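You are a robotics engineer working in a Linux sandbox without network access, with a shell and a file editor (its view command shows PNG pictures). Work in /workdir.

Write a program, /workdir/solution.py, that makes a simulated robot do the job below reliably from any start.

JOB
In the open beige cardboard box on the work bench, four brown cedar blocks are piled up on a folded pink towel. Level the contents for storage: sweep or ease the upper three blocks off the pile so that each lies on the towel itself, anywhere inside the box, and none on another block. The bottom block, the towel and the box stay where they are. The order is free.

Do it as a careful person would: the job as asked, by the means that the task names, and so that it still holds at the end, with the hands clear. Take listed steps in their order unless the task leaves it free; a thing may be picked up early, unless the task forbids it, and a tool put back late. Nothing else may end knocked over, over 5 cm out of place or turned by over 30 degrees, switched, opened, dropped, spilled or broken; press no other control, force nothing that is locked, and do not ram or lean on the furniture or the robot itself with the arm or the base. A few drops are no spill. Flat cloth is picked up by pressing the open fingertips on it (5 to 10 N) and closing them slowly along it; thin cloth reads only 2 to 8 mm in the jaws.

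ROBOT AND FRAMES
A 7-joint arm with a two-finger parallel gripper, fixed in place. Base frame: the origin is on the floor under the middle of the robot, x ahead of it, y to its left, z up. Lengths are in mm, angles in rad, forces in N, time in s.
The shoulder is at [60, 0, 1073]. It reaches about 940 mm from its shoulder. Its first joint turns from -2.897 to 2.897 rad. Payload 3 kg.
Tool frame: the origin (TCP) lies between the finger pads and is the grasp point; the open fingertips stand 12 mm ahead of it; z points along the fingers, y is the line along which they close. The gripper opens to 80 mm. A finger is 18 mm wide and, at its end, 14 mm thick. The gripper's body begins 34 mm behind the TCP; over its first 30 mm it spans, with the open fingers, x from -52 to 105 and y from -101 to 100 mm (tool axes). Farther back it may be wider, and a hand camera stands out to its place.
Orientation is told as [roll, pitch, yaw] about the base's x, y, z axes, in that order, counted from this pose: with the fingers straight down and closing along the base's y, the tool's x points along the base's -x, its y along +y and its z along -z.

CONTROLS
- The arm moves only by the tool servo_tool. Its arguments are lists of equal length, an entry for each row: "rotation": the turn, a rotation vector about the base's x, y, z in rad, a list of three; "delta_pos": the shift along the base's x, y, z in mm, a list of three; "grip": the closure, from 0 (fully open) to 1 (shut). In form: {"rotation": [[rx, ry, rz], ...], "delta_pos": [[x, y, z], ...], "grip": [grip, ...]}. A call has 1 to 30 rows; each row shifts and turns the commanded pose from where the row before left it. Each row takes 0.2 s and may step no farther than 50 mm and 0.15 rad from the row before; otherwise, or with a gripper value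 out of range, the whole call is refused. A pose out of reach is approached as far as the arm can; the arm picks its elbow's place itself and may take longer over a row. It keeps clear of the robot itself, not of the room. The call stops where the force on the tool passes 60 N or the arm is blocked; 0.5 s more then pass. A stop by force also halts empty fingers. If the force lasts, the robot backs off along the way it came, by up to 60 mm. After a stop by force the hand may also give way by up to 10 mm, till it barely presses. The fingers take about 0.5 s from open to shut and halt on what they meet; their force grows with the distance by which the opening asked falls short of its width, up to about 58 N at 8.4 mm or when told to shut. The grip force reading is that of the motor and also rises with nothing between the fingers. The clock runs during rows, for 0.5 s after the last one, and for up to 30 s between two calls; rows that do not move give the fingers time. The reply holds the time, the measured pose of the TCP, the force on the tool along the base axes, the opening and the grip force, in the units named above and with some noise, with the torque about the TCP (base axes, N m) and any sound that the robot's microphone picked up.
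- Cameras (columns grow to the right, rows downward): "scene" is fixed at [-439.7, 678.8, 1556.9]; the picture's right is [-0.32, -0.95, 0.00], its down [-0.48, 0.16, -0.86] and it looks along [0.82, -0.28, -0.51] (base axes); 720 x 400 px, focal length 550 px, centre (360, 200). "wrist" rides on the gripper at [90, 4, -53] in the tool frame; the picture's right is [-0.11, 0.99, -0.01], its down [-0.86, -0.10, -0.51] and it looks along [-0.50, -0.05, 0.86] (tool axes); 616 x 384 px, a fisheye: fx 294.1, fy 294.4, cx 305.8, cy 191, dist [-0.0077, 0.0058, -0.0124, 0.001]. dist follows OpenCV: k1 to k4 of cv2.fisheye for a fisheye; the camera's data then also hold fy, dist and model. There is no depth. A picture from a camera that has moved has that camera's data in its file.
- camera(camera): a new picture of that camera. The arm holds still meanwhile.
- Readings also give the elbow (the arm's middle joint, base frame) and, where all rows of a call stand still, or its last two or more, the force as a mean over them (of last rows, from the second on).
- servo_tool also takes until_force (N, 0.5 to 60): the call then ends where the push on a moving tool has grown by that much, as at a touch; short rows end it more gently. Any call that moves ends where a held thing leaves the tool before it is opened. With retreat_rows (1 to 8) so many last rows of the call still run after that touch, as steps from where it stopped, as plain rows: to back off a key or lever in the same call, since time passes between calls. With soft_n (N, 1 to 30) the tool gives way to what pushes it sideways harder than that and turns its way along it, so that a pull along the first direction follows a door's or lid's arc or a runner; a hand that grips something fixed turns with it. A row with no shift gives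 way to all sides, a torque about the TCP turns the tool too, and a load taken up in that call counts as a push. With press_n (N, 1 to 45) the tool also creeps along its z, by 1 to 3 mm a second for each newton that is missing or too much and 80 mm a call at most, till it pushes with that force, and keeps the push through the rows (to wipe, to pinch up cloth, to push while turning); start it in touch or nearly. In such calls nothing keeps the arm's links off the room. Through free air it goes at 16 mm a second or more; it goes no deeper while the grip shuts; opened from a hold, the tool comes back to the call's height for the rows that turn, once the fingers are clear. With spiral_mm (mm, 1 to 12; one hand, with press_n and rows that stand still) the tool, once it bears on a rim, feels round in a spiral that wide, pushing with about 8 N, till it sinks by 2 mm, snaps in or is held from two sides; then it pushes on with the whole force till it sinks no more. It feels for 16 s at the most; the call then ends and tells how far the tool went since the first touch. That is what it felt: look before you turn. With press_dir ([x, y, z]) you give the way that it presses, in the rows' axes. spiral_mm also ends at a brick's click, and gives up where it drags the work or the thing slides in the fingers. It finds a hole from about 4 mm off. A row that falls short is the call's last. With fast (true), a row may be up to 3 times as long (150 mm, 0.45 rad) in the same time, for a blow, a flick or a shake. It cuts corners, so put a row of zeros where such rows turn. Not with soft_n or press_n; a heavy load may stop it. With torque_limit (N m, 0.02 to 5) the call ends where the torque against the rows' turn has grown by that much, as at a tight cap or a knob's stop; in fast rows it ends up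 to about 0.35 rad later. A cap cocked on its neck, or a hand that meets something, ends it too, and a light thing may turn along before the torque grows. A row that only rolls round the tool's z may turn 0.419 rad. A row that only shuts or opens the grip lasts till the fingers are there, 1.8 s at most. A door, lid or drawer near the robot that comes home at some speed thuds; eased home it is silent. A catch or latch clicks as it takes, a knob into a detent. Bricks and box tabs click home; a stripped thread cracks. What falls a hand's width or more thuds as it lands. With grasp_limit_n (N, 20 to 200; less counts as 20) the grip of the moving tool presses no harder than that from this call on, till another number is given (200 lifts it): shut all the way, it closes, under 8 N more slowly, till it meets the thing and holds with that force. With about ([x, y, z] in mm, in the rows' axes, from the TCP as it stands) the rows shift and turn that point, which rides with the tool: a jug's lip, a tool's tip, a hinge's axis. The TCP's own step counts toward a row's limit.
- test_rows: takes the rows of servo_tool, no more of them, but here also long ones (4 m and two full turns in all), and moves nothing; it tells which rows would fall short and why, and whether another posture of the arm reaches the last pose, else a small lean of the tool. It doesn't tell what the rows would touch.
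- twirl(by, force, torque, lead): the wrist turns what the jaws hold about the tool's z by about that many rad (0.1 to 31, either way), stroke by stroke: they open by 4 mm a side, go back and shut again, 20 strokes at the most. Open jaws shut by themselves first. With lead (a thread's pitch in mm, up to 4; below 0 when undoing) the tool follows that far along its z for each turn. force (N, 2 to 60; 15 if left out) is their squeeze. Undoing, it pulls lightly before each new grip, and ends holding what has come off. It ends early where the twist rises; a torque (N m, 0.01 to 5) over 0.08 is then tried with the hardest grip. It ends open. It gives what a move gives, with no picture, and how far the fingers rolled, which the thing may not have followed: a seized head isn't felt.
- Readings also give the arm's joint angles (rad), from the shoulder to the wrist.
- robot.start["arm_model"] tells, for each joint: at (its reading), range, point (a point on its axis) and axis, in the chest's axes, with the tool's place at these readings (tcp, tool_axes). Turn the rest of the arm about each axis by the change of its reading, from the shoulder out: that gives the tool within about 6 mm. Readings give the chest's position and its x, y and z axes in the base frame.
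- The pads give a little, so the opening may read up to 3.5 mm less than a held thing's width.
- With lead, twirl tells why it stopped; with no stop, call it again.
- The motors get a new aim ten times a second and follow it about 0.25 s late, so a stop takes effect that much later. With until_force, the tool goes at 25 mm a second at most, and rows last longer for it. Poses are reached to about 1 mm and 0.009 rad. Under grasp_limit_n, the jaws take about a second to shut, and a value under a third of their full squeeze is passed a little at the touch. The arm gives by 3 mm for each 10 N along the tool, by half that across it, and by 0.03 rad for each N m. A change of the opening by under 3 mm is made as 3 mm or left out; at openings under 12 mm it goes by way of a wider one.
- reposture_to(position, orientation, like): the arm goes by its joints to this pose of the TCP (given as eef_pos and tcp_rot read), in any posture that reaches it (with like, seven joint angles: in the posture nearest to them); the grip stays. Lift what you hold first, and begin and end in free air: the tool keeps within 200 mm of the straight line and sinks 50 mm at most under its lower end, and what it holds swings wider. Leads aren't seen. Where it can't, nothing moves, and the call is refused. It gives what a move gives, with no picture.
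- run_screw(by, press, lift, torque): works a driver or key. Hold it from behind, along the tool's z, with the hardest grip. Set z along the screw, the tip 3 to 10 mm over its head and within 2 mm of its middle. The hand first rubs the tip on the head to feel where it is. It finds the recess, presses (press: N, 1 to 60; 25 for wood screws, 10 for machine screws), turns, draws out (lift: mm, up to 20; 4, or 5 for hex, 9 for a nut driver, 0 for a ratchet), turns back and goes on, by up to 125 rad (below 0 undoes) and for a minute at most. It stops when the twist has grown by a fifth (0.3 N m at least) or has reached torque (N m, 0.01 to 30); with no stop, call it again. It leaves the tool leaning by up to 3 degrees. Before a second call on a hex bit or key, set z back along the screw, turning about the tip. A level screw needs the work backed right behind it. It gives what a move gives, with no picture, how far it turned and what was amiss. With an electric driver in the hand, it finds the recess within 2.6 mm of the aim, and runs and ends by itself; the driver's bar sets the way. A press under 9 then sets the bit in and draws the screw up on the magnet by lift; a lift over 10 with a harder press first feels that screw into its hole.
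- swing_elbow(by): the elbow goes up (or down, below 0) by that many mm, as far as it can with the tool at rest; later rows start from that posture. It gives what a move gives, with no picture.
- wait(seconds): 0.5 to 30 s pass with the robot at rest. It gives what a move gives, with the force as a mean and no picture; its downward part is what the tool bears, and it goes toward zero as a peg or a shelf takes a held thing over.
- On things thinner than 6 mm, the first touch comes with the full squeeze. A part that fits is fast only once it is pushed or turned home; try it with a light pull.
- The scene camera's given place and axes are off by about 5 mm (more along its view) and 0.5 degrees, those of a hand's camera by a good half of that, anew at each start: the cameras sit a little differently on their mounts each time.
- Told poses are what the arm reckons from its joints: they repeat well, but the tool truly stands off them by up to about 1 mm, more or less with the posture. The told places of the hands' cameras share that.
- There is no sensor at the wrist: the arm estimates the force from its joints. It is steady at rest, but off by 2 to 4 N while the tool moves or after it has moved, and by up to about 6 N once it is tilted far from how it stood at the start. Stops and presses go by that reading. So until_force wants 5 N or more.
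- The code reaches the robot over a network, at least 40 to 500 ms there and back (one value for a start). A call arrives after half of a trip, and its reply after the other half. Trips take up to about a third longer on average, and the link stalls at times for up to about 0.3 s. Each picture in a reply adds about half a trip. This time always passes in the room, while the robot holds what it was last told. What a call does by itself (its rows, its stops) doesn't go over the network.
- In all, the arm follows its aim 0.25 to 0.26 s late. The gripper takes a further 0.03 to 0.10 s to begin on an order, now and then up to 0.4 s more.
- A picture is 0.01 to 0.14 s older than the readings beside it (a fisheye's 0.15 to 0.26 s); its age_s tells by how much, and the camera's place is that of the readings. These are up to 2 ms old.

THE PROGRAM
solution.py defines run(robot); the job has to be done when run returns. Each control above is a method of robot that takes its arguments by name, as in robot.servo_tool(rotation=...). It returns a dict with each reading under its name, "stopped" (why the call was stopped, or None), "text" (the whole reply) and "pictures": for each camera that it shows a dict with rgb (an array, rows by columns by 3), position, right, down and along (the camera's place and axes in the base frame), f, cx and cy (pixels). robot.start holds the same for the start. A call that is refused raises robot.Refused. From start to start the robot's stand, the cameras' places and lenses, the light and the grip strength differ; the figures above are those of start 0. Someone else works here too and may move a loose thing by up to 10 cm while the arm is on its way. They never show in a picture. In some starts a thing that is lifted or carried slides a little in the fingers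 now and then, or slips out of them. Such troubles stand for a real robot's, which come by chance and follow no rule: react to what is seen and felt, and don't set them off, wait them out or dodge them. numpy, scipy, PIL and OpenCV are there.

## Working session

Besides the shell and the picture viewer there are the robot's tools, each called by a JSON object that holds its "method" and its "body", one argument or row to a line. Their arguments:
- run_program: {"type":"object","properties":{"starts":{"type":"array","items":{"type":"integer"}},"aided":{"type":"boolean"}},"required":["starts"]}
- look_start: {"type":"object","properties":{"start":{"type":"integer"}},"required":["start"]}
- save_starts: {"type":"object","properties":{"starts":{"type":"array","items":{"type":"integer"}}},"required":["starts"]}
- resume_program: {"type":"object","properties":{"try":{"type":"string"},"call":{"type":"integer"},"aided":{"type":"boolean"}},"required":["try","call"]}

Start 0 reads:
t: 0.0
eef_pos: [507.7, 127.9, 1151.5]
tcp_rot: [0.0, 0.0, 0.0]
ft_force: [0.0, 0.0, 0.0]
moment: [0.0, 0.0, 0.0]
grip_width: 80.2
gripper_force: 0.1
joint angles: [0.26, -0.297, 0.016, 2.182, 0.005, 1.255, 0.274]
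elbow: [47.0, -2.0, 1399.0]
chest position: [0.1, 0.1, 1072.9]
chest axes: [[1.0, 0.0, 0.0], [0.0, 1.0, 0.0], [0.0, 0.0, 1.0]]
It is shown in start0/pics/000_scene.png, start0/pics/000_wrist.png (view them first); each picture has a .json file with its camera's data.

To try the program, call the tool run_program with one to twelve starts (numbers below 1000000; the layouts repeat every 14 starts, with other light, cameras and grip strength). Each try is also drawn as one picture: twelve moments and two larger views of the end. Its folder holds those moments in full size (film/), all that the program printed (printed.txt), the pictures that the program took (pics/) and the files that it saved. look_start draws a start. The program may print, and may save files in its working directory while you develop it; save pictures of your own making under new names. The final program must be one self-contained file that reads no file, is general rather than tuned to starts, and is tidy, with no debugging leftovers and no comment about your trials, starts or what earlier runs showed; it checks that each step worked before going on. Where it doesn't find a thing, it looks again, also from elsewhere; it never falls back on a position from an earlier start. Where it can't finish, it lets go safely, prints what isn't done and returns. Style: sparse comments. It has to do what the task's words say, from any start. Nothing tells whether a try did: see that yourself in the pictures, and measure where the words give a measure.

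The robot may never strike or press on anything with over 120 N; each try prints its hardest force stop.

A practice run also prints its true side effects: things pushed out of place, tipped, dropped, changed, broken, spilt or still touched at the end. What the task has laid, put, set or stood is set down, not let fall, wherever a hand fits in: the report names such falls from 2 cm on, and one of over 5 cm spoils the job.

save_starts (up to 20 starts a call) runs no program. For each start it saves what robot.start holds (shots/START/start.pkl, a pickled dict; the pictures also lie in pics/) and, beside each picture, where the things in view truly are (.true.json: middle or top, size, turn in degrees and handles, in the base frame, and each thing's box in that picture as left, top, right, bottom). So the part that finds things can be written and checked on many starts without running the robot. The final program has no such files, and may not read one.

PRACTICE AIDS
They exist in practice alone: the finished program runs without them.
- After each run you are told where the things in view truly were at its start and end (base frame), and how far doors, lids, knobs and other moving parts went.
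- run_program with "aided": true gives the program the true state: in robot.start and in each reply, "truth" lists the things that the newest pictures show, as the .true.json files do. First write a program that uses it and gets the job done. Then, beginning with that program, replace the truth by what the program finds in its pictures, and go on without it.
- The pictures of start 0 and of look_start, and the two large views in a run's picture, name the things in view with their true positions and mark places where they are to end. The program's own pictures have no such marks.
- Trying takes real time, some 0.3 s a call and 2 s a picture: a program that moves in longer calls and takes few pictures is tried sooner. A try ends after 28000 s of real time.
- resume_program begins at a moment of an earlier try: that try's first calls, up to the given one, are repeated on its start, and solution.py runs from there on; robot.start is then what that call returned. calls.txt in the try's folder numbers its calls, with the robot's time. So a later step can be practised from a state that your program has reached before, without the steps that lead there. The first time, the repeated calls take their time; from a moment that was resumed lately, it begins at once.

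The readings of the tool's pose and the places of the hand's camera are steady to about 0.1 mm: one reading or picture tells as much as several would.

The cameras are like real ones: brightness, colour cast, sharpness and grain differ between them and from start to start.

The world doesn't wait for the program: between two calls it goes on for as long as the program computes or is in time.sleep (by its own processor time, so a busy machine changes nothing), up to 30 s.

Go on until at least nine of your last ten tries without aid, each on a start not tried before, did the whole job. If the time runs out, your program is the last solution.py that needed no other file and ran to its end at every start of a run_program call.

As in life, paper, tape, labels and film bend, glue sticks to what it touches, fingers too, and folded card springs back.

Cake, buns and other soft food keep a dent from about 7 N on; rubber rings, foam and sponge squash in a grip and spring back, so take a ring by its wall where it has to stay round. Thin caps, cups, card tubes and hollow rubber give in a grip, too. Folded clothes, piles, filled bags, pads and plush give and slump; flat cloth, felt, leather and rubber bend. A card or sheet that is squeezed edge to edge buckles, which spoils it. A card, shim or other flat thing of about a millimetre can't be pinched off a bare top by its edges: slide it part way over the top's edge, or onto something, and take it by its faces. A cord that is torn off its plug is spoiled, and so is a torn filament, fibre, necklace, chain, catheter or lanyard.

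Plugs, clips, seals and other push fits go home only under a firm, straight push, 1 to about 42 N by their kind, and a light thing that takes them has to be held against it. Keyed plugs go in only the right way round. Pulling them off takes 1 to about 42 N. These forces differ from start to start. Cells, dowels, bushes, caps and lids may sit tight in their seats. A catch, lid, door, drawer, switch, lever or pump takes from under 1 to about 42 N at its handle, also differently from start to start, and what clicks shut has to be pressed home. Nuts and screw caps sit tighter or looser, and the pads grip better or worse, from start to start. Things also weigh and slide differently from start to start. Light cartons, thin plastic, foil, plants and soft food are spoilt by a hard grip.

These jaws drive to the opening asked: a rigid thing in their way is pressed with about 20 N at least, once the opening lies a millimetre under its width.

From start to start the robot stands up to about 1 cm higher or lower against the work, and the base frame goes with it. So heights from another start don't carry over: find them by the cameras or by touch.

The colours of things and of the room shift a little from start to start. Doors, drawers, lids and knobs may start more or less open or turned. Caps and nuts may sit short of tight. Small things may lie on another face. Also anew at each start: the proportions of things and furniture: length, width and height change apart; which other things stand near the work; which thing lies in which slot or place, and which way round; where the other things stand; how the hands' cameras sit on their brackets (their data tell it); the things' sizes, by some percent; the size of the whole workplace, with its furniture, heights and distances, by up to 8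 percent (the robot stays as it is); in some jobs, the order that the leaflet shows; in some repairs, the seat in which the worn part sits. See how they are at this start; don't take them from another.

View /workdir/start0/pics/000_scene.png

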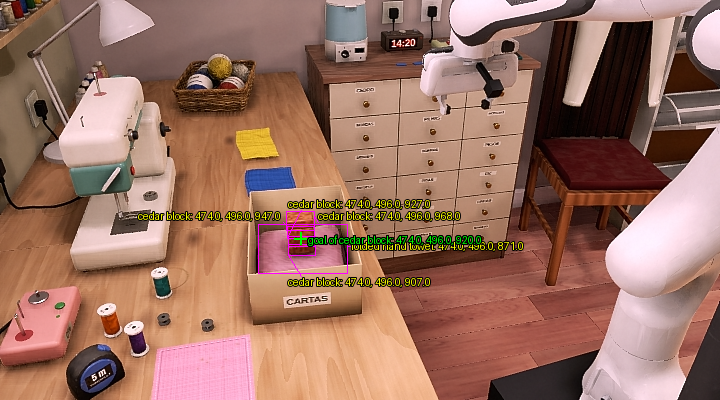

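View /workdir/start0/pics/000_wrist.png

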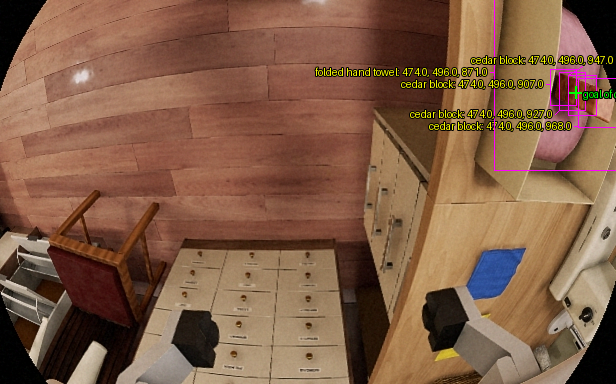

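```bash
cd /workdir; ls -laR . | head -50; cat start0/pics/*.json; nproc; python3 -c "import cv2,scipy,numpy;print(cv2.__version__,scipy.__version__,numpy.__version__)"
```

```text
.:
total 16
drwxr-xr-x  4 agent agent 4096 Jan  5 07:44 .
drwxr-xr-x 22 root  root  4096 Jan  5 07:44 ..
drwxr-xr-x  2 agent agent 4096 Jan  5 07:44 pics
drwxr-xr-x  3 agent agent 4096 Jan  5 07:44 start0

./pics:
total 8
drwxr-xr-x 2 agent agent 4096 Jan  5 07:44 .
drwxr-xr-x 4 agent agent 4096 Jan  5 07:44 ..

./start0:
total 12
drwxr-xr-x 3 agent agent 4096 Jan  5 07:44 .
drwxr-xr-x 4 agent agent 4096 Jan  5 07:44 ..
drwxr-xr-x 2 agent agent 4096 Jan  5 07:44 pics

./start0/pics:
total 828
drwxr-xr-x 2 agent agent   4096 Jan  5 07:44 .
drwxr-xr-x 3 agent agent   4096 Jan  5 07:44 ..
-rw-r--r-- 1 agent agent    198 Jan  1  1970 000_scene.json
-rw-r--r-- 1 agent agent 445919 Jan  1  1970 000_scene.png
-rw-r--r-- 1 agent agent    272 Jan  1  1970 000_wrist.json
-rw-r--r-- 1 agent agent 384634 Jan  1  1970 000_wrist.png
{"position": [-439.7, 678.8, 1556.9], "right": [-0.3219, -0.9468, 0.0], "down": [-0.4814, 0.1637, -0.8611], "along": [0.8152, -0.2772, -0.5085], "f": 549.5, "cx": 360.0, "cy": 200.0, "age_s": 0.112}{"position": [417.4, 132.3, 1205.9], "right": [0.1116, 0.9937, 0.0087], "down": [0.8571, -0.1007, 0.5052], "along": [0.5029, -0.049, -0.8629], "f": 294.1, "cx": 305.8, "cy": 191.0, "fy": 294.4, "dist": [-0.0077, 0.0058, -0.0124, 0.001], "model": "fisheye", "age_s": 0.209}2
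4.12.0 1.16.1 2.3.5
```

{"method": "save_starts", "body": {
  "starts": [0,1,2,3,4,5,6,7,8,9,10,11,12,13,14,15,16,17,18,19]
}}

```text
shots/0: start.pkl, pics/000_scene.true.json, pics/000_wrist.true.json
shots/1: start.pkl, pics/000_scene.true.json, pics/000_wrist.true.json
shots/2: start.pkl, pics/000_scene.true.json, pics/000_wrist.true.json
shots/3: start.pkl, pics/000_scene.true.json, pics/000_wrist.true.json
shots/4: start.pkl, pics/000_scene.true.json, pics/000_wrist.true.json
shots/5: start.pkl, pics/000_scene.true.json, pics/000_wrist.true.json
shots/6: start.pkl, pics/000_scene.true.json, pics/000_wrist.true.json
shots/7: start.pkl, pics/000_scene.true.json, pics/000_wrist.true.json
shots/8: start.pkl, pics/000_scene.true.json, pics/000_wrist.true.json
shots/9: start.pkl, pics/000_scene.true.json, pics/000_wrist.true.json
shots/10: start.pkl, pics/000_scene.true.json, pics/000_wrist.true.json
shots/11: start.pkl, pics/000_scene.true.json, pics/000_wrist.true.json
shots/12: start.pkl, pics/000_scene.true.json, pics/000_wrist.true.json
shots/13: start.pkl, pics/000_scene.true.json, pics/000_wrist.true.json
shots/14: start.pkl, pics/000_scene.true.json, pics/000_wrist.true.json
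shots/15: start.pkl, pics/000_scene.true.json, pics/000_wrist.true.json
shots/16: start.pkl, pics/000_scene.true.json, pics/000_wrist.true.json
shots/17: start.pkl, pics/000_scene.true.json, pics/000_wrist.true.json
shots/18: start.pkl, pics/000_scene.true.json, pics/000_wrist.true.json
shots/19: start.pkl, pics/000_scene.true.json, pics/000_wrist.true.json
```

```bash
cd /workdir; ls -R shots | head -30; cat shots/0/pics/*.true.json
```

```text
shots:
0
1
10
11
12
13
14
15
16
17
18
19
2
3
4
5
6
7
8
9

shots/0:
pics
start.pkl

shots/0/pics:
000_scene.json
000_scene.png
000_scene.true.json
{"time_s": 0.0, "things": [{"name": "cedar block", "centre": [474.0, 496.0, 968.0], "size": [53.0, 37.0, 20.0], "yaw": -100.0, "tilt": 0, "foot_top_z": [958.0, 978.0], "box": [286, 211, 314, 230]}, {"name": "folded hand towel", "centre": [474.0, 496.0, 871.0], "corners": [[615.0, 563.0, 889.0], [363.0, 606.0, 889.0], [332.0, 430.0, 889.0], [585.0, 386.0, 889.0]], "top_z": 901.0, "box": [258, 224, 347, 273]}, {"name": "cedar block", "centre": [474.0, 496.0, 947.0], "size": [53.0, 37.0, 20.0], "yaw": -100.0, "tilt": 0, "foot_top_z": [937.0, 958.0], "box": [287, 226, 314, 238]}, {"name": "cedar block", "centre": [474.0, 496.0, 927.0], "size": [53.0, 37.0, 20.0], "yaw": -100.0, "tilt": 0, "foot_top_z": [917.0, 937.0], "box": [288, 236, 315, 246]}, {"name": "cedar block", "centre": [474.0, 496.0, 907.0], "size": [53.0, 37.0, 20.0], "yaw": -100.0, "tilt": 0, "foot_top_z": [897.0, 917.0], "box": [288, 244, 315, 255]}]}{"time_s": 0.0, "things": [{"name": "cedar block", "centre": [474.0, 496.0, 968.0], "size": [53.0, 37.0, 20.0], "yaw": -100.0, "tilt": 0, "foot_top_z": [958.0, 978.0], "box": [578, 78, 619, 127]}, {"name": "folded hand towel", "centre": [474.0, 496.0, 871.0], "corners": [[615.0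, 563.0, 889.0], [363.0, 606.0, 889.0], [332.0, 430.0, 889.0], [585.0, 386.0, 889.0]], "top_z": 901.0, "box": [494, -25, 620, 170]}, {"name": "cedar block", "centre": [474.0, 496.0, 947.0], "size": [53.0, 37.0, 20.0], "yaw": -100.0, "tilt": 0, "foot_top_z": [937.0, 958.0], "box": [568, 75, 596, 115]}, {"name": "cedar block", "centre": [474.0, 496.0, 927.0], "size": [53.0, 37.0, 20.0], "yaw": -100.0, "tilt": 0, "foot_top_z": [917.0, 937.0], "box": [559, 72, 585, 110]}, {"name": "cedar block", "centre": [474.0, 496.0, 907.0], "size": [53.0, 37.0, 20.0], "yaw": -100.0, "tilt": 0, "foot_top_z": [897.0, 917.0], "box": [550, 69, 576, 105]}]}
```

```bash
cd /workdir; cat > summ.py <<'E'
import json,pickle,sys,numpy as np
for s in range(20):
    d=pickle.load(open(f'shots/{s}/start.pkl','rb'))
    t=json.load(open(f'shots/{s}/pics/000_scene.true.json'))['things']
    print(s,'eef',d['eef_pos'],d['tcp_rot'],'cam',d['pictures']['scene']['position'],d['pictures']['scene']['f'])
    for x in sorted(t,key=lambda x:x['centre'][2]):
        if 'corners' in x:
            c=np.array(x['corners']); print('   towel',x['centre'],x['top_z'],np.linalg.norm(c[1]-c[0]).round(),np.linalg.norm(c[2]-c[1]).round(), np.degrees(np.arctan2(*(c[0]-c[1])[1::-1])).round())
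        else: print('   ',x['name'],x['centre'],x.get('size'),x.get('yaw'),x.get('tilt'))
print({k:v for k,v in d.items() if k!='pictures'})
E
python3 summ.py
python3 -c "
from PIL import Image
for n,cam,w,h in (('sc','scene',720,400),):
  for k in range(3):
    M=Image.new('RGB',(w*2,h*3))
    for i in range(6):
        M.paste(Image.open(f'shots/{k*6+i}/pics/000_{cam}.png'),((i%2)*w,(i//2)*h))
    M.save(f'pics/{n}{k}.png')
"
```

```text
0 eef [507.7, 127.9, 1151.5] [0.0, 0.0, 0.0] cam [-439.7  678.8 1556.9] 549.5
   towel [474.0, 496.0, 871.0] 901.0 256.0 179.0 -10.0
    cedar block [474.0, 496.0, 907.0] [53.0, 37.0, 20.0] -100.0 0
    cedar block [474.0, 496.0, 927.0] [53.0, 37.0, 20.0] -100.0 0
    cedar block [474.0, 496.0, 947.0] [53.0, 37.0, 20.0] -100.0 0
    cedar block [474.0, 496.0, 968.0] [53.0, 37.0, 20.0] -100.0 0
1 eef [398.7, 277.1, 988.1] [0.0, 0.0, 0.0] cam [ -50.2  704.8 1266. ] 549.5
    spare bobbin [402.0, 628.0, 743.0] [19.0, 19.0, 11.0] -26.0 0
    spare bobbin [346.0, 631.0, 743.0] [19.0, 19.0, 11.0] -59.0 0
   towel [447.0, 440.0, 765.0] 792.0 229.0 160.0 -8.0
    keepsake box [447.0, 440.0, 790.0] [182.0, 268.0, 105.0] -98.0 0
    cedar block [447.0, 440.0, 798.0] [51.0, 36.0, 16.0] -98.0 0
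    cedar block [447.0, 440.0, 814.0] [51.0, 36.0, 16.0] -98.0 0
    cedar block [447.0, 440.0, 830.0] [51.0, 36.0, 16.0] -98.0 0
    cedar block [447.0, 441.0, 846.0] [51.0, 36.0, 16.0] -97.0 0
2 eef [314.5, 447.5, 1003.4] [0.0, 0.0, 0.0] cam [ 860.2  424.5 1347.8] 549.5
   towel [151.0, 723.0, 740.0] 740.0 143.0 144.0 -85.0
    spare bobbin [257.0, 721.0, 745.0] [19.0, 19.0, 11.0] 9.0 0
    spare bobbin [281.0, 772.0, 745.0] [19.0, 19.0, 11.0] 1.0 0
   towel [382.0, 571.0, 767.0] 793.0 160.0 228.0 -83.0
    keepsake box [382.0, 571.0, 792.0] [181.0, 267.0, 105.0] -83.0 0
    cedar block [382.0, 571.0, 799.0] [46.0, 32.0, 16.0] -83.0 0
    food packet [44.0, 553.0, 811.0] [86.0, 55.0, 143.0] 107.0 0
    cedar block [382.0, 571.0, 816.0] [46.0, 32.0, 16.0] -83.0 0
    cedar block [382.0, 571.0, 832.0] [46.0, 32.0, 16.0] -83.0 0
    cedar block [382.0, 571.0, 848.0] [46.0, 32.0, 16.0] -83.0 0
3 eef [494.3, 50.1, 1089.0] [0.0, 0.0, 0.0] cam [1187.6  452.5 1837.6] 549.5
   towel [427.0, 525.0, 887.0] 916.0 172.0 246.0 -91.0
    cedar block [427.0, 525.0, 943.0] [53.0, 37.0, 19.0] -91.0 0
    cedar block [427.0, 525.0, 962.0] [53.0, 37.0, 19.0] -91.0 0
    cedar block [427.0, 525.0, 982.0] [53.0, 37.0, 19.0] -91.0 0
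4 eef [283.2, 250.3, 1191.3] [0.0, 0.002, 0.0] cam [ -51.3  749.6 1398.6] 549.5
   towel [453.0, 435.0, 916.0] 946.0 180.0 257.0 -87.0
    keepsake box [453.0, 435.0, 945.0] [205.0, 301.0, 118.0] -87.0 0
    cedar block [453.0, 435.0, 953.0] [51.0, 36.0, 22.0] -87.0 0
    cedar block [453.0, 435.0, 975.0] [51.0, 36.0, 22.0] -87.0 0
    cedar block [453.0, 435.0, 996.0] [51.0, 36.0, 22.0] -87.0 0
    cedar block [453.0, 435.0, 1018.0] [51.0, 36.0, 22.0] -87.0 0
5 eef [334.3, 448.9, 1072.8] [0.0, 0.0, 0.0] cam [-180.3  423.8 1328.4] 549.5
   towel [167.0, 644.0, 791.0] 791.0 144.0 144.0 -89.0
    spare bobbin [337.0, 640.0, 796.0] [20.0, 20.0, 12.0] -38.0 0
    spare bobbin [319.0, 712.0, 796.0] [20.0, 20.0, 12.0] 46.0 0
    thread spool [232.0, 740.0, 817.0] [28.0, 28.0, 53.0] -18.0 0
    thread spool [275.0, 770.0, 817.0] [28.0, 28.0, 53.0] -58.0 0
    thread spool [352.0, 803.0, 817.0] [28.0, 28.0, 53.0] -36.0 0
   towel [405.0, 462.0, 818.0] 845.0 160.0 229.0 -77.0
    keepsake box [405.0, 462.0, 843.0] [182.0, 269.0, 106.0] -77.0 0
    cedar block [405.0, 462.0, 851.0] [45.0, 32.0, 17.0] -78.0 0
    cedar block [405.0, 462.0, 869.0] [45.0, 32.0, 17.0] -78.0 0
    cedar block [404.0, 462.0, 886.0] [45.0, 32.0, 17.0] -77.0 0
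    sewing machine presser bar [538.0, 802.0, 902.0] None None None
    cedar block [405.0, 462.0, 903.0] [45.0, 32.0, 17.0] -77.0 0
    sewing machine needle bar [537.0, 779.0, 943.0] None None None
    sewing machine start key [532.0, 761.0, 961.0] None None None
    presser foot lever [489.0, 790.0, 969.0] None None None
6 eef [390.5, 362.1, 1153.6] [-0.002, 0.002, 0.0] cam [1184.1  591.6 1756.7] 549.5
   towel [477.0, 522.0, 871.0] 901.0 180.0 258.0 -79.0
    keepsake box [477.0, 522.0, 899.0] [205.0, 302.0, 119.0] -79.0 0
    cedar block [477.0, 522.0, 907.0] [54.0, 38.0, 19.0] -79.0 0
    cedar block [477.0, 522.0, 926.0] [54.0, 38.0, 19.0] -79.0 0
    cedar block [477.0, 522.0, 946.0] [54.0, 38.0, 19.0] -79.0 0
    cedar block [477.0, 522.0, 965.0] [54.0, 38.0, 19.0] -79.0 0
7 eef [330.1, 399.2, 1165.2] [-0.002, -0.002, 0.002] cam [1267.    70.2 1615.2] 549.5
   towel [280.0, 672.0, 879.0] 879.0 160.0 160.0 -96.0
    spare bobbin [440.0, 655.0, 886.0] [22.0, 22.0, 13.0] 12.0 0
    spare bobbin [425.0, 733.0, 886.0] [22.0, 22.0, 13.0] -37.0 0
   towel [500.0, 445.0, 909.0] 939.0 178.0 254.0 -96.0
    keepsake box [500.0, 445.0, 938.0] [202.0, 298.0, 117.0] -96.0 0
    cedar block [500.0, 445.0, 946.0] [57.0, 40.0, 22.0] -96.0 0
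    food packet [151.0, 502.0, 964.0] [96.0, 62.0, 170.0] 24.0 0
    cedar block [500.0, 445.0, 968.0] [57.0, 40.0, 22.0] -96.0 0
    cedar block [500.0, 445.0, 990.0] [57.0, 40.0, 22.0] -96.0 0
    cedar block [500.0, 445.0, 1012.0] [57.0, 40.0, 22.0] -96.0 0
8 eef [55.5, 480.8, 1111.5] [0.0, 0.0, 0.0] cam [1019.   -30.7 1655.3] 549.5
   towel [187.0, 675.0, 810.0] 810.0 156.0 156.0 -90.0
   towel [432.0, 491.0, 839.0] 868.0 249.0 174.0 -8.0
    cedar block [432.0, 491.0, 875.0] [50.0, 35.0, 20.0] -98.0 0
    cedar block [432.0, 491.0, 895.0] [50.0, 35.0, 20.0] -98.0 0
    cedar block [432.0, 491.0, 914.0] [50.0, 35.0, 20.0] -98.0 0
    cedar block [432.0, 491.0, 934.0] [50.0, 35.0, 20.0] -98.0 0
9 eef [430.5, 358.0, 985.2] [0.0, 0.0, 0.0] cam [1028.9  286.8 1327.7] 549.5
   towel [353.0, 687.0, 728.0] 728.0 144.0 144.0 -96.0
    spare bobbin [517.0, 709.0, 733.0] [20.0, 20.0, 11.0] 33.0 0
   towel [569.0, 476.0, 756.0] 782.0 160.0 230.0 -93.0
    succulent [243.0, 494.0, 777.0] [81.0, 81.0, 97.0] 74.0 0
    keepsake box [569.0, 476.0, 781.0] [182.0, 269.0, 106.0] -93.0 0
    cedar block [569.0, 476.0, 789.0] [51.0, 35.0, 18.0] -93.0 0
    cedar block [569.0, 476.0, 807.0] [51.0, 35.0, 18.0] -93.0 0
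    cedar block [569.0, 476.0, 825.0] [51.0, 35.0, 18.0] -93.0 0
    cedar block [569.0, 476.0, 842.0] [51.0, 35.0, 18.0] -93.0 0
10 eef [309.0, 374.0, 912.4] [0.0, 0.0, 0.0] cam [ 900.   576.4 1296.5] 549.5
   towel [193.0, 684.0, 685.0] 685.0 141.0 141.0 -85.0
    spare bobbin [358.0, 678.0, 690.0] [19.0, 19.0, 10.0] 25.0 0
    spare bobbin [325.0, 737.0, 690.0] [19.0, 19.0, 10.0] -62.0 0
   towel [432.0, 537.0, 711.0] 737.0 155.0 223.0 -80.0
    keepsake box [432.0, 537.0, 736.0] [178.0, 262.0, 103.0] -80.0 0
    cedar block [432.0, 537.0, 743.0] [45.0, 31.0, 15.0] -80.0 0
    cedar block [432.0, 537.0, 758.0] [45.0, 31.0, 15.0] -80.0 0
    cedar block [432.0, 537.0, 773.0] [45.0, 31.0, 15.0] -80.0 0
    cedar block [432.0, 537.0, 788.0] [45.0, 31.0, 15.0] -80.0 0
11 eef [387.9, 244.5, 1054.9] [0.0, 0.002, 0.002] cam [-129.3  412.2 1473.3] 549.5
   towel [420.0, 522.0, 880.0] 909.0 173.0 249.0 -81.0
    keepsake box [420.0, 522.0, 908.0] [197.0, 291.0, 114.0] -81.0 0
    cedar block [420.0, 522.0, 916.0] [49.0, 35.0, 19.0] -81.0 0
    cedar block [420.0, 522.0, 935.0] [49.0, 35.0, 19.0] -81.0 0
    cedar block [420.0, 522.0, 954.0] [49.0, 35.0, 19.0] -81.0 0
    cedar block [420.0, 522.0, 973.0] [49.0, 35.0, 19.0] -81.0 0
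12 eef [458.4, 62.2, 914.0] [0.0, -0.002, 0.002] cam [-200.6  442.9 1107.9] 549.5
   towel [530.0, 471.0, 728.0] 754.0 223.0 156.0 -11.0
    cedar block [530.0, 471.0, 761.0] [49.0, 34.0, 17.0] -101.0 0
    cedar block [530.0, 471.0, 778.0] [49.0, 34.0, 17.0] -102.0 0
    cedar block [530.0, 471.0, 795.0] [49.0, 34.0, 17.0] -101.0 0
    cedar block [530.0, 471.0, 812.0] [49.0, 34.0, 17.0] -101.0 0
13 eef [374.7, 143.5, 1058.7] [0.002, 0.0, -0.002] cam [1252.   376.1 1793. ] 549.5
   towel [523.0, 487.0, 861.0] 890.0 252.0 176.0 -15.0
    keepsake box [523.0, 487.0, 889.0] [200.0, 295.0, 116.0] -105.0 0
    cedar block [523.0, 487.0, 897.0] [53.0, 37.0, 20.0] -105.0 0
    soap dispenser [174.0, 487.0, 903.0] [82.0, 53.0, 144.0] -28.0 0
    cedar block [523.0, 487.0, 916.0] [53.0, 37.0, 20.0] -105.0 0
    cedar block [523.0, 487.0, 936.0] [53.0, 37.0, 20.0] -105.0 0
    cedar block [523.0, 487.0, 955.0] [53.0, 37.0, 20.0] -105.0 0
    soap dispenser pump [165.0, 492.0, 998.0] None None None
14 eef [468.3, 250.8, 1152.0] [0.0, 0.0, 0.0] cam [1010.7  438.6 1432.8] 549.5
   towel [474.0, 496.0, 871.0] 901.0 256.0 179.0 -10.0
    keepsake box [474.0, 496.0, 899.0] [204.0, 300.0, 118.0] -100.0 0
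    cedar block [474.0, 496.0, 907.0] [53.0, 37.0, 20.0] -100.0 0
    cedar block [474.0, 496.0, 927.0] [53.0, 37.0, 20.0] -100.0 0
    cedar block [474.0, 496.0, 947.0] [53.0, 37.0, 20.0] -100.0 0
    cedar block [474.0, 496.0, 968.0] [53.0, 37.0, 20.0] -100.0 0
15 eef [266.6, 351.3, 999.8] [0.002, -0.002, 0.0] cam [-294.8  642.1 1589.5] 549.5
   towel [236.0, 641.0, 738.0] 738.0 143.0 143.0 -94.0
    spare bobbin [346.0, 631.0, 743.0] [19.0, 19.0, 11.0] -59.0 0
    spare bobbin [402.0, 628.0, 743.0] [19.0, 19.0, 11.0] -26.0 0
    thread spool [351.0, 706.0, 763.0] [28.0, 28.0, 50.0] -49.0 0
   towel [447.0, 440.0, 765.0] 792.0 229.0 160.0 -8.0
    keepsake box [447.0, 440.0, 790.0] [182.0, 268.0, 105.0] -98.0 0
    cedar block [447.0, 440.0, 798.0] [51.0, 36.0, 16.0] -98.0 0
    cedar block [447.0, 440.0, 814.0] [51.0, 36.0, 16.0] -98.0 0
    cedar block [447.0, 440.0, 830.0] [51.0, 36.0, 16.0] -97.0 0
    cedar block [446.0, 440.0, 846.0] [51.0, 36.0, 16.0] -97.0 0
16 eef [-82.5, 423.7, 941.0] [0.0, 0.0, 0.0] cam [-591.2  564.  1690.9] 549.5
   towel [151.0, 723.0, 740.0] 740.0 143.0 144.0 -85.0
    ironing pad [-157.0, 791.0, 745.0] [439.0, 325.0, 11.0] 5.0 0
   towel [-155.0, 792.0, 752.0] 756.0 325.0 253.0 5.0
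   towel [382.0, 571.0, 767.0] 793.0 160.0 228.0 -83.0
    food packet [44.0, 553.0, 811.0] [86.0, 55.0, 143.0] 107.0 0
    cedar block [382.0, 571.0, 816.0] [46.0, 32.0, 16.0] -83.0 0
    cedar block [382.0, 571.0, 832.0] [46.0, 32.0, 16.0] -83.0 0
    cedar block [382.0, 571.0, 848.0] [46.0, 32.0, 16.0] -83.0 0
17 eef [107.3, 431.3, 1145.8] [-0.002, 0.0, 0.0] cam [ 871.9  453.5 1479.7] 487.2
   towel [207.0, 731.0, 858.0] 858.0 154.0 154.0 -93.0
   towel [427.0, 525.0, 887.0] 916.0 172.0 246.0 -91.0
    food tin [94.0, 501.0, 905.0] [75.0, 75.0, 94.0] 137.0 0
    keepsake box [427.0, 525.0, 915.0] [196.0, 288.0, 113.0] -91.0 0
    cedar block [427.0, 525.0, 923.0] [53.0, 37.0, 19.0] -91.0 0
    cedar block [427.0, 525.0, 943.0] [53.0, 37.0, 19.0] -91.0 0
    cedar block [427.0, 525.0, 962.0] [53.0, 37.0, 19.0] -91.0 0
    cedar block [427.0, 525.0, 982.0] [53.0, 37.0, 19.0] -91.0 0
18 eef [315.3, 462.6, 1092.5] [0.0, 0.0, 0.0] cam [ 954.2  517.9 1487.8] 549.5
   towel [209.0, 643.0, 886.0] 886.0 161.0 161.0 -94.0
    spare bobbin [332.0, 640.0, 892.0] [22.0, 22.0, 13.0] 12.0 0
    spare bobbin [451.0, 665.0, 892.0] [22.0, 22.0, 13.0] -51.0 0
    thread spool [401.0, 716.0, 915.0] [31.0, 31.0, 59.0] 33.0 0
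    thread spool [300.0, 808.0, 915.0] [31.0, 31.0, 59.0] 27.0 0
    thread spool [389.0, 812.0, 915.0] [31.0, 31.0, 59.0] 47.0 0
   towel [453.0, 435.0, 916.0] 946.0 180.0 257.0 -87.0
    tape measure [216.0, 820.0, 923.0] [78.0, 34.0, 76.0] -67.0 1
    food tin [478.0, 769.0, 933.0] [79.0, 79.0, 96.0] 121.0 0
    keepsake box [453.0, 435.0, 945.0] [205.0, 301.0, 118.0] -87.0 0
    cedar block [453.0, 435.0, 953.0] [51.0, 36.0, 22.0] -87.0 0
    cedar block [453.0, 435.0, 975.0] [51.0, 36.0, 22.0] -87.0 0
    cedar block [453.0, 435.0, 996.0] [51.0, 36.0, 22.0] -87.0 0
    cedar block [453.0, 435.0, 1018.0] [51.0, 36.0, 22.0] -87.0 0
    sewing machine start key [629.0, 737.0, 1077.0] None None None
    presser foot lever [583.0, 774.0, 1086.0] None None None
19 eef [4.4, 463.3, 1048.7] [0.002, 0.0, 0.002] cam [ 857.1  229.3 1376.7] 486.9
   towel [167.0, 644.0, 791.0] 791.0 144.0 144.0 -89.0
    ironing pad [-137.0, 733.0, 796.0] [441.0, 326.0, 12.0] 1.0 0
   towel [-134.0, 733.0, 803.0] 808.0 325.0 253.0 1.0
    thread spool [232.0, 740.0, 817.0] [28.0, 28.0, 53.0] -18.0 0
   towel [405.0, 462.0, 818.0] 845.0 160.0 229.0 -77.0
    cedar block [405.0, 462.0, 851.0] [45.0, 32.0, 17.0] -78.0 0
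    cedar block [405.0, 462.0, 869.0] [45.0, 32.0, 17.0] -78.0 0
    cedar block [404.0, 462.0, 886.0] [45.0, 32.0, 17.0] -77.0 0
    cedar block [404.0, 462.0, 903.0] [45.0, 32.0, 17.0] -77.0 0
{'stopped': None, 'text': 't: 0.0\neef_pos: [4.4, 463.3, 1048.7]\ntcp_rot: [0.002, 0.0, 0.002]\nft_force: [0.0, 0.0, 0.0]\nmoment: [0.0, 0.0, 0.0]\ngrip_width: 79.9\ngripper_force: 0.1\njoint angles: [0.883, -0.304, 0.773, 2.368, 0.25, 1.007, 1.496]\nelbow: [-9.0, 7.0, 1392.1]\nchest position: [0.1, -0.1, 1072.9]\nchest axes: [[1.0, 0.0, 0.0], [0.0, 1.0, 0.0], [0.0, 0.0, 1.0]]', 't': 0.0, 'eef_pos': [4.4, 463.3, 1048.7], 'tcp_rot': [0.002, 0.0, 0.002], 'ft_force': [0.0, 0.0, 0.0], 'moment': [0.0, 0.0, 0.0], 'grip_width': 79.9, 'gripper_force': 0.1, 'joint angles': [0.883, -0.304, 0.773, 2.368, 0.25, 1.007, 1.496], 'elbow': [-9.0, 7.0, 1392.1], 'chest position': [0.1, -0.1, 1072.9], 'chest axes': [[1.0, 0.0, 0.0], [0.0, 1.0, 0.0], [0.0, 0.0, 1.0]], 'arm_model': {'at': [0.88314, -0.30404, 0.77266, 2.36789, 0.24958, 1.00671, 1.49505], 'range': [[-2.86234, 2.86234], [-1.72788, 1.72788], [-2.86234, 2.86234], [0.10472, 3.03687], [-2.86234, 2.86234], [-0.57596, 3.12414], [-3.64774, 2.07694]], 'point': [[60.0, 0.0, 0.0], [60.0, 0.0, 0.0], [0.0, -73.1, 301.5], [-8.8, 7.0, 319.2], [-2.2, 375.1, 182.2], [-2.2, 375.1, 182.2], [4.3, 463.1, 75.4]], 'axis': [[0.0, 0.0, 1.0], [-0.7728, 0.6347, 0.0], [-0.19, -0.2313, 0.9542], [-0.9761, -0.0603, -0.2089], [0.062, 0.8439, -0.5329], [-0.9973, 0.0732, 0.0], [0.0001, 0.0022, -1.0]], 'slides': [False, False, False, False, False, False, False], 'tcp': [4.3, 463.3, -24.6], 'tool_axes': [[-1.0, -0.0024, -0.0001], [-0.0024, 1.0, 0.0022], [0.0001, 0.0022, -1.0]]}}
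```

View /workdir/pics/sc0.png

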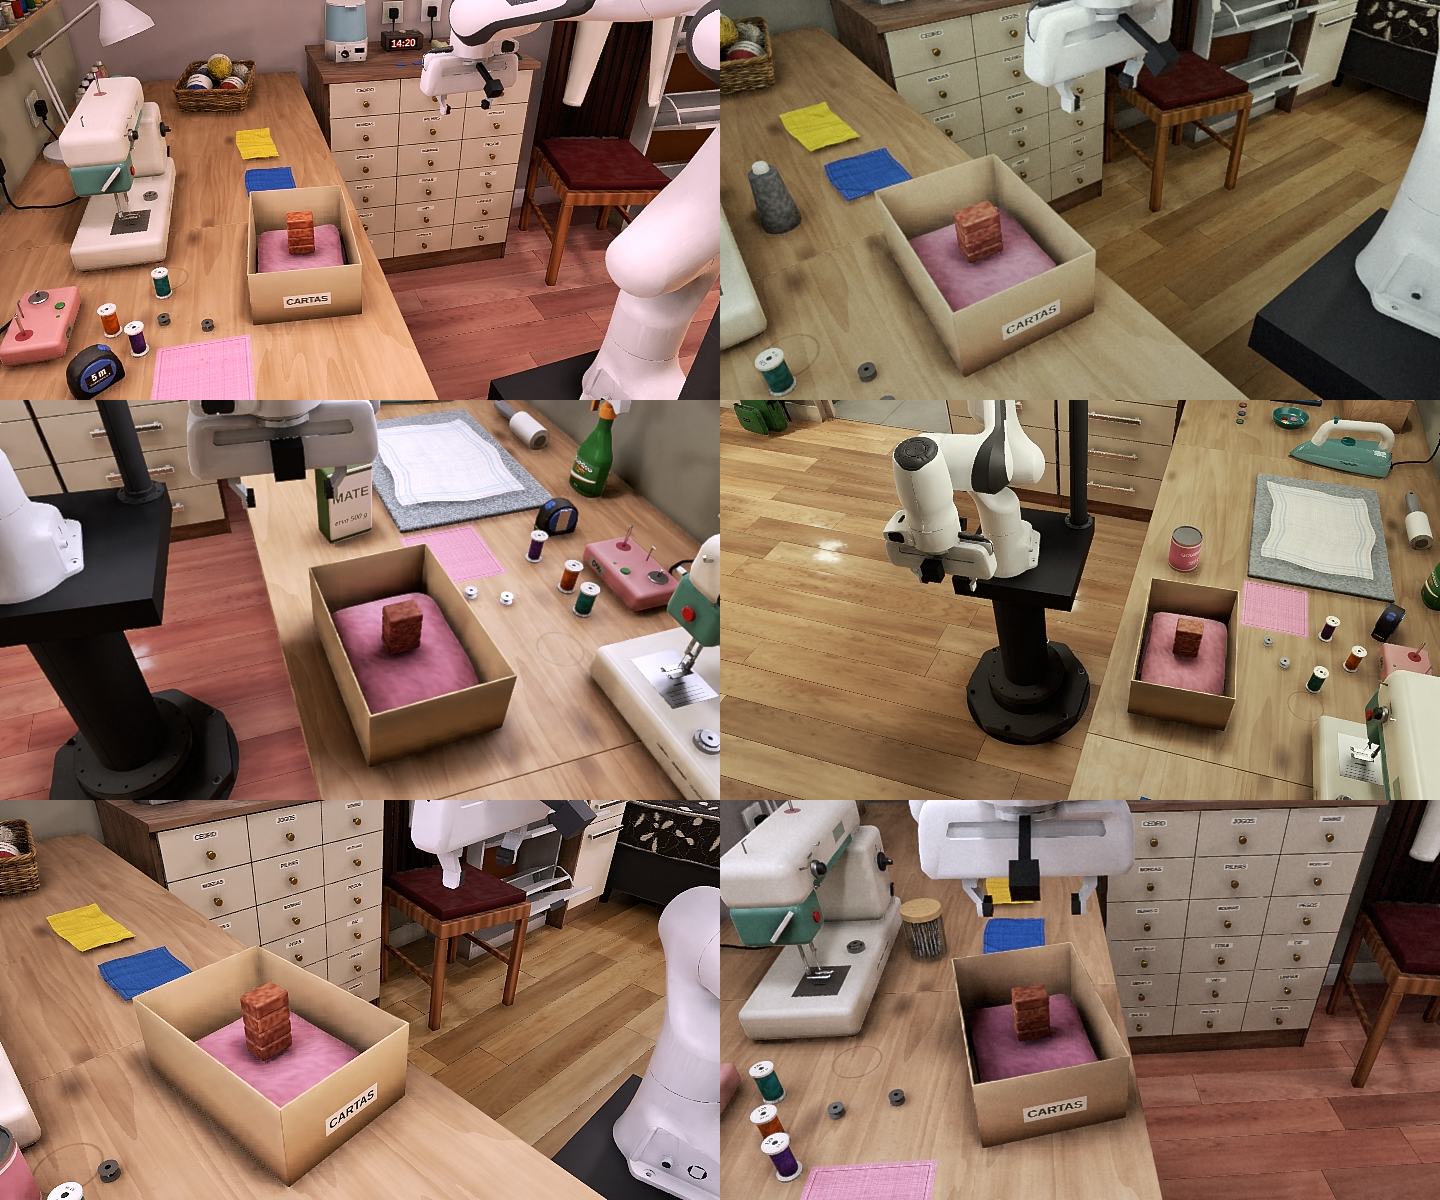

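View /workdir/pics/sc1.png

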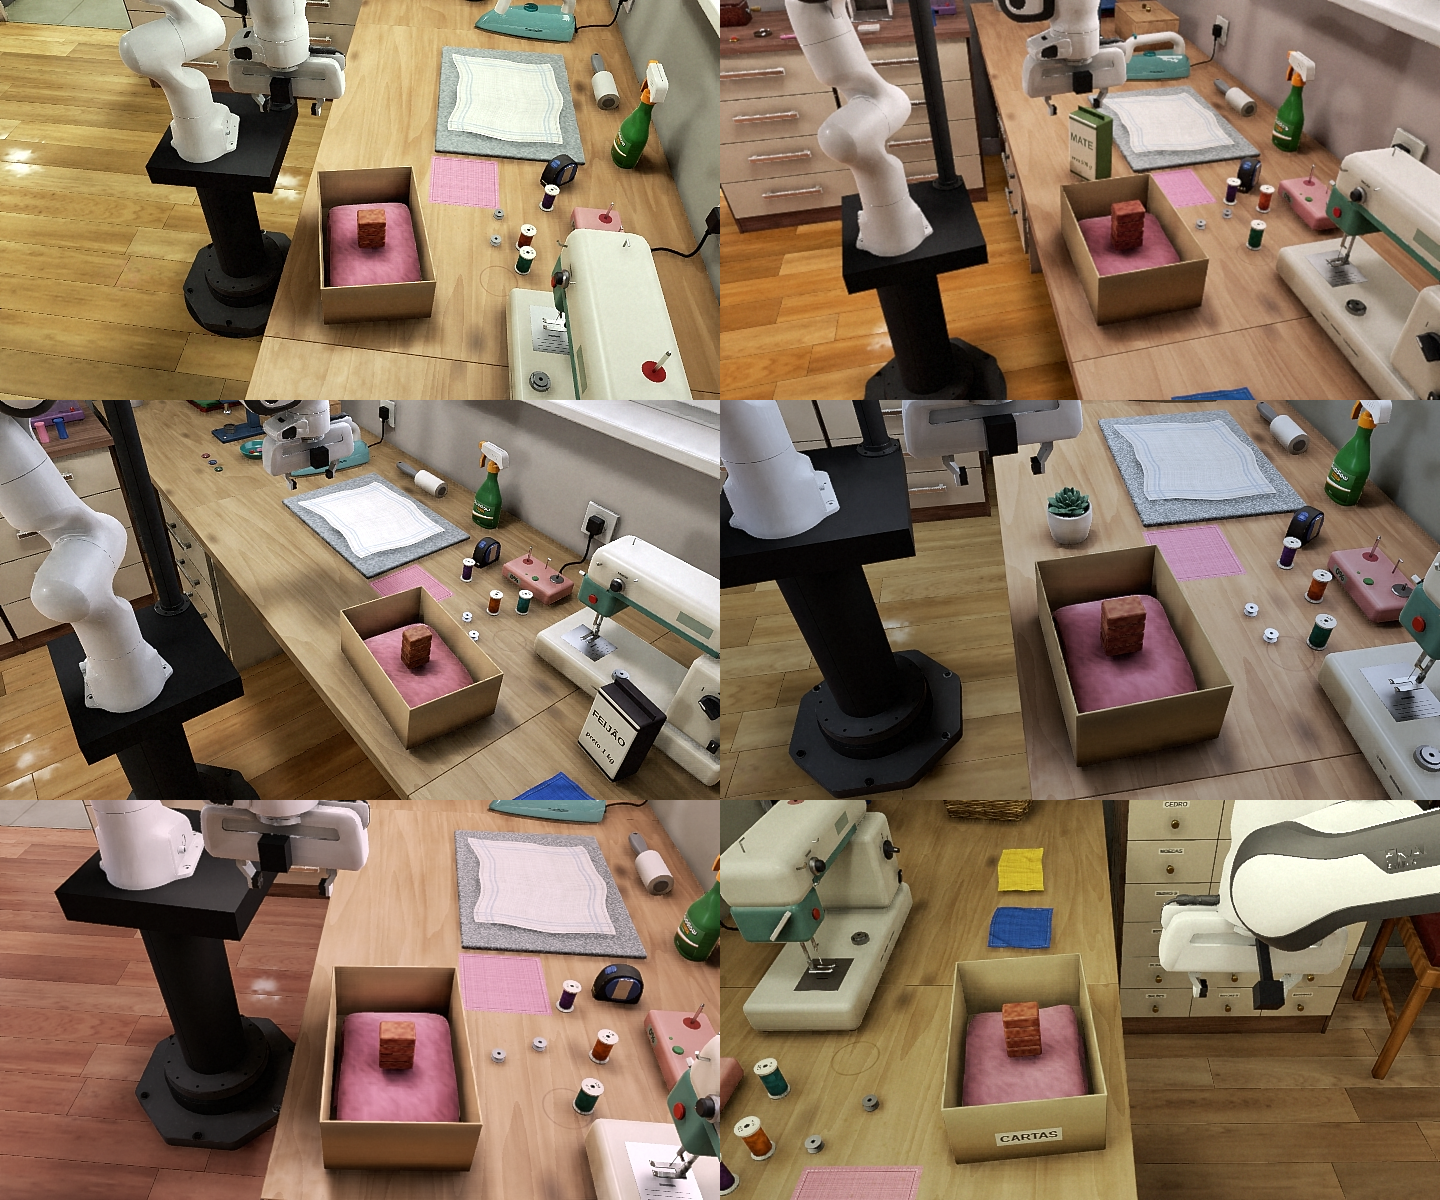

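```bash
cd /workdir; cat > lib0.py <<'E'
import numpy as np, json
from scipy.spatial.transform import Rotation as Rot
R0=np.diag([-1.,1,-1])
def rot_of(rpy): return Rot.from_euler('xyz',rpy).as_matrix()@R0
class Arm:
    def __init__(s,robot):
        s.r=robot; s.last=robot.start; s.grip=1-robot.start['grip_width']/80.
        s.grip=float(np.clip(s.grip,0,1))
        s.p=np.array(s.last['eef_pos'],float); s.R=rot_of(s.last['tcp_rot'])
    def go(s,p,R=None,step=40,grip=None,**kw):
        if R is None: R=s.R
        if grip is not None: s.grip=grip
        p=np.array(p,float)
        p0=np.array(s.last['eef_pos'],float); Rc=rot_of(s.last['tcp_rot'])
        d=p-p0; rv=Rot.from_matrix(R@Rc.T).as_rotvec()
        n=int(max(1,np.ceil(np.linalg.norm(d)/step),np.ceil(np.linalg.norm(rv)/0.13)))
        k=n
        while k>0:
            m=min(k,30);k-=m
            s.last=s.r.servo_tool(rotation=[(rv/n).tolist()]*m,delta_pos=[(d/n).tolist()]*m,grip=[s.grip]*m,**kw)
            if s.last['stopped']: print('STOP',s.last['stopped']);break
        s.R=R
        return s.last
def blocks(rep):
    t=rep['truth']
    if isinstance(t,dict): t=t.get('things',t)
    return sorted([x for x in t if x['name']=='cedar block'],key=lambda x:x['centre'][2])
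E
cat lib0.py > solution.py; cat >> solution.py <<'E'
def run(robot):
    a=Arm(robot)
    print(robot.start['truth'])
    B=blocks(robot.start); top=B[-1]; L,W,H=top['size']; c=np.array(top['centre'])
    yaw=np.radians(top['yaw']+90); u=np.array([np.cos(yaw),np.sin(yaw),0]); v=np.array([-u[1],u[0],0]); Z=np.array([0,0,1.])
    ztop=top['foot_top_z'][1]; H=(B[-1]['centre'][2]-B[-3]['centre'][2])/2
    c[2]=0
    R=rot_of([0,0,yaw])
    a.go([*a.p[:2],max(a.p[2],ztop+120)])
    r=a.go(c+Z*(ztop+100),R); print(r['text'],r.keys(),r['pictures'].keys())
    robot.camera(camera='wrist')
    for k,d in enumerate((u,-u,v)):
        half=(W if k<2 else L)/2; f=9 if k<2 else 14
        z=ztop-H*(k+1)+5+12
        s=c-d*(half+f+8)
        a.go(s+Z*(ztop+30),grip=1.0)
        r=a.go(s+Z*z,step=15);print(r['eef_pos'],s+Z*z)
        robot.camera(camera='wrist')
        r=a.go(c+d*(half-f+6)+Z*z,step=5);print(r['text'])
        robot.camera(camera='scene')
        a.go(c+Z*(ztop+80),grip=0)
        r=robot.camera(camera='wrist')
        for b in blocks(r):
            q=np.array(b['centre'])-c
            print(k,round(q@u),round(q@v),b)
E
```

```text
(no output)
```

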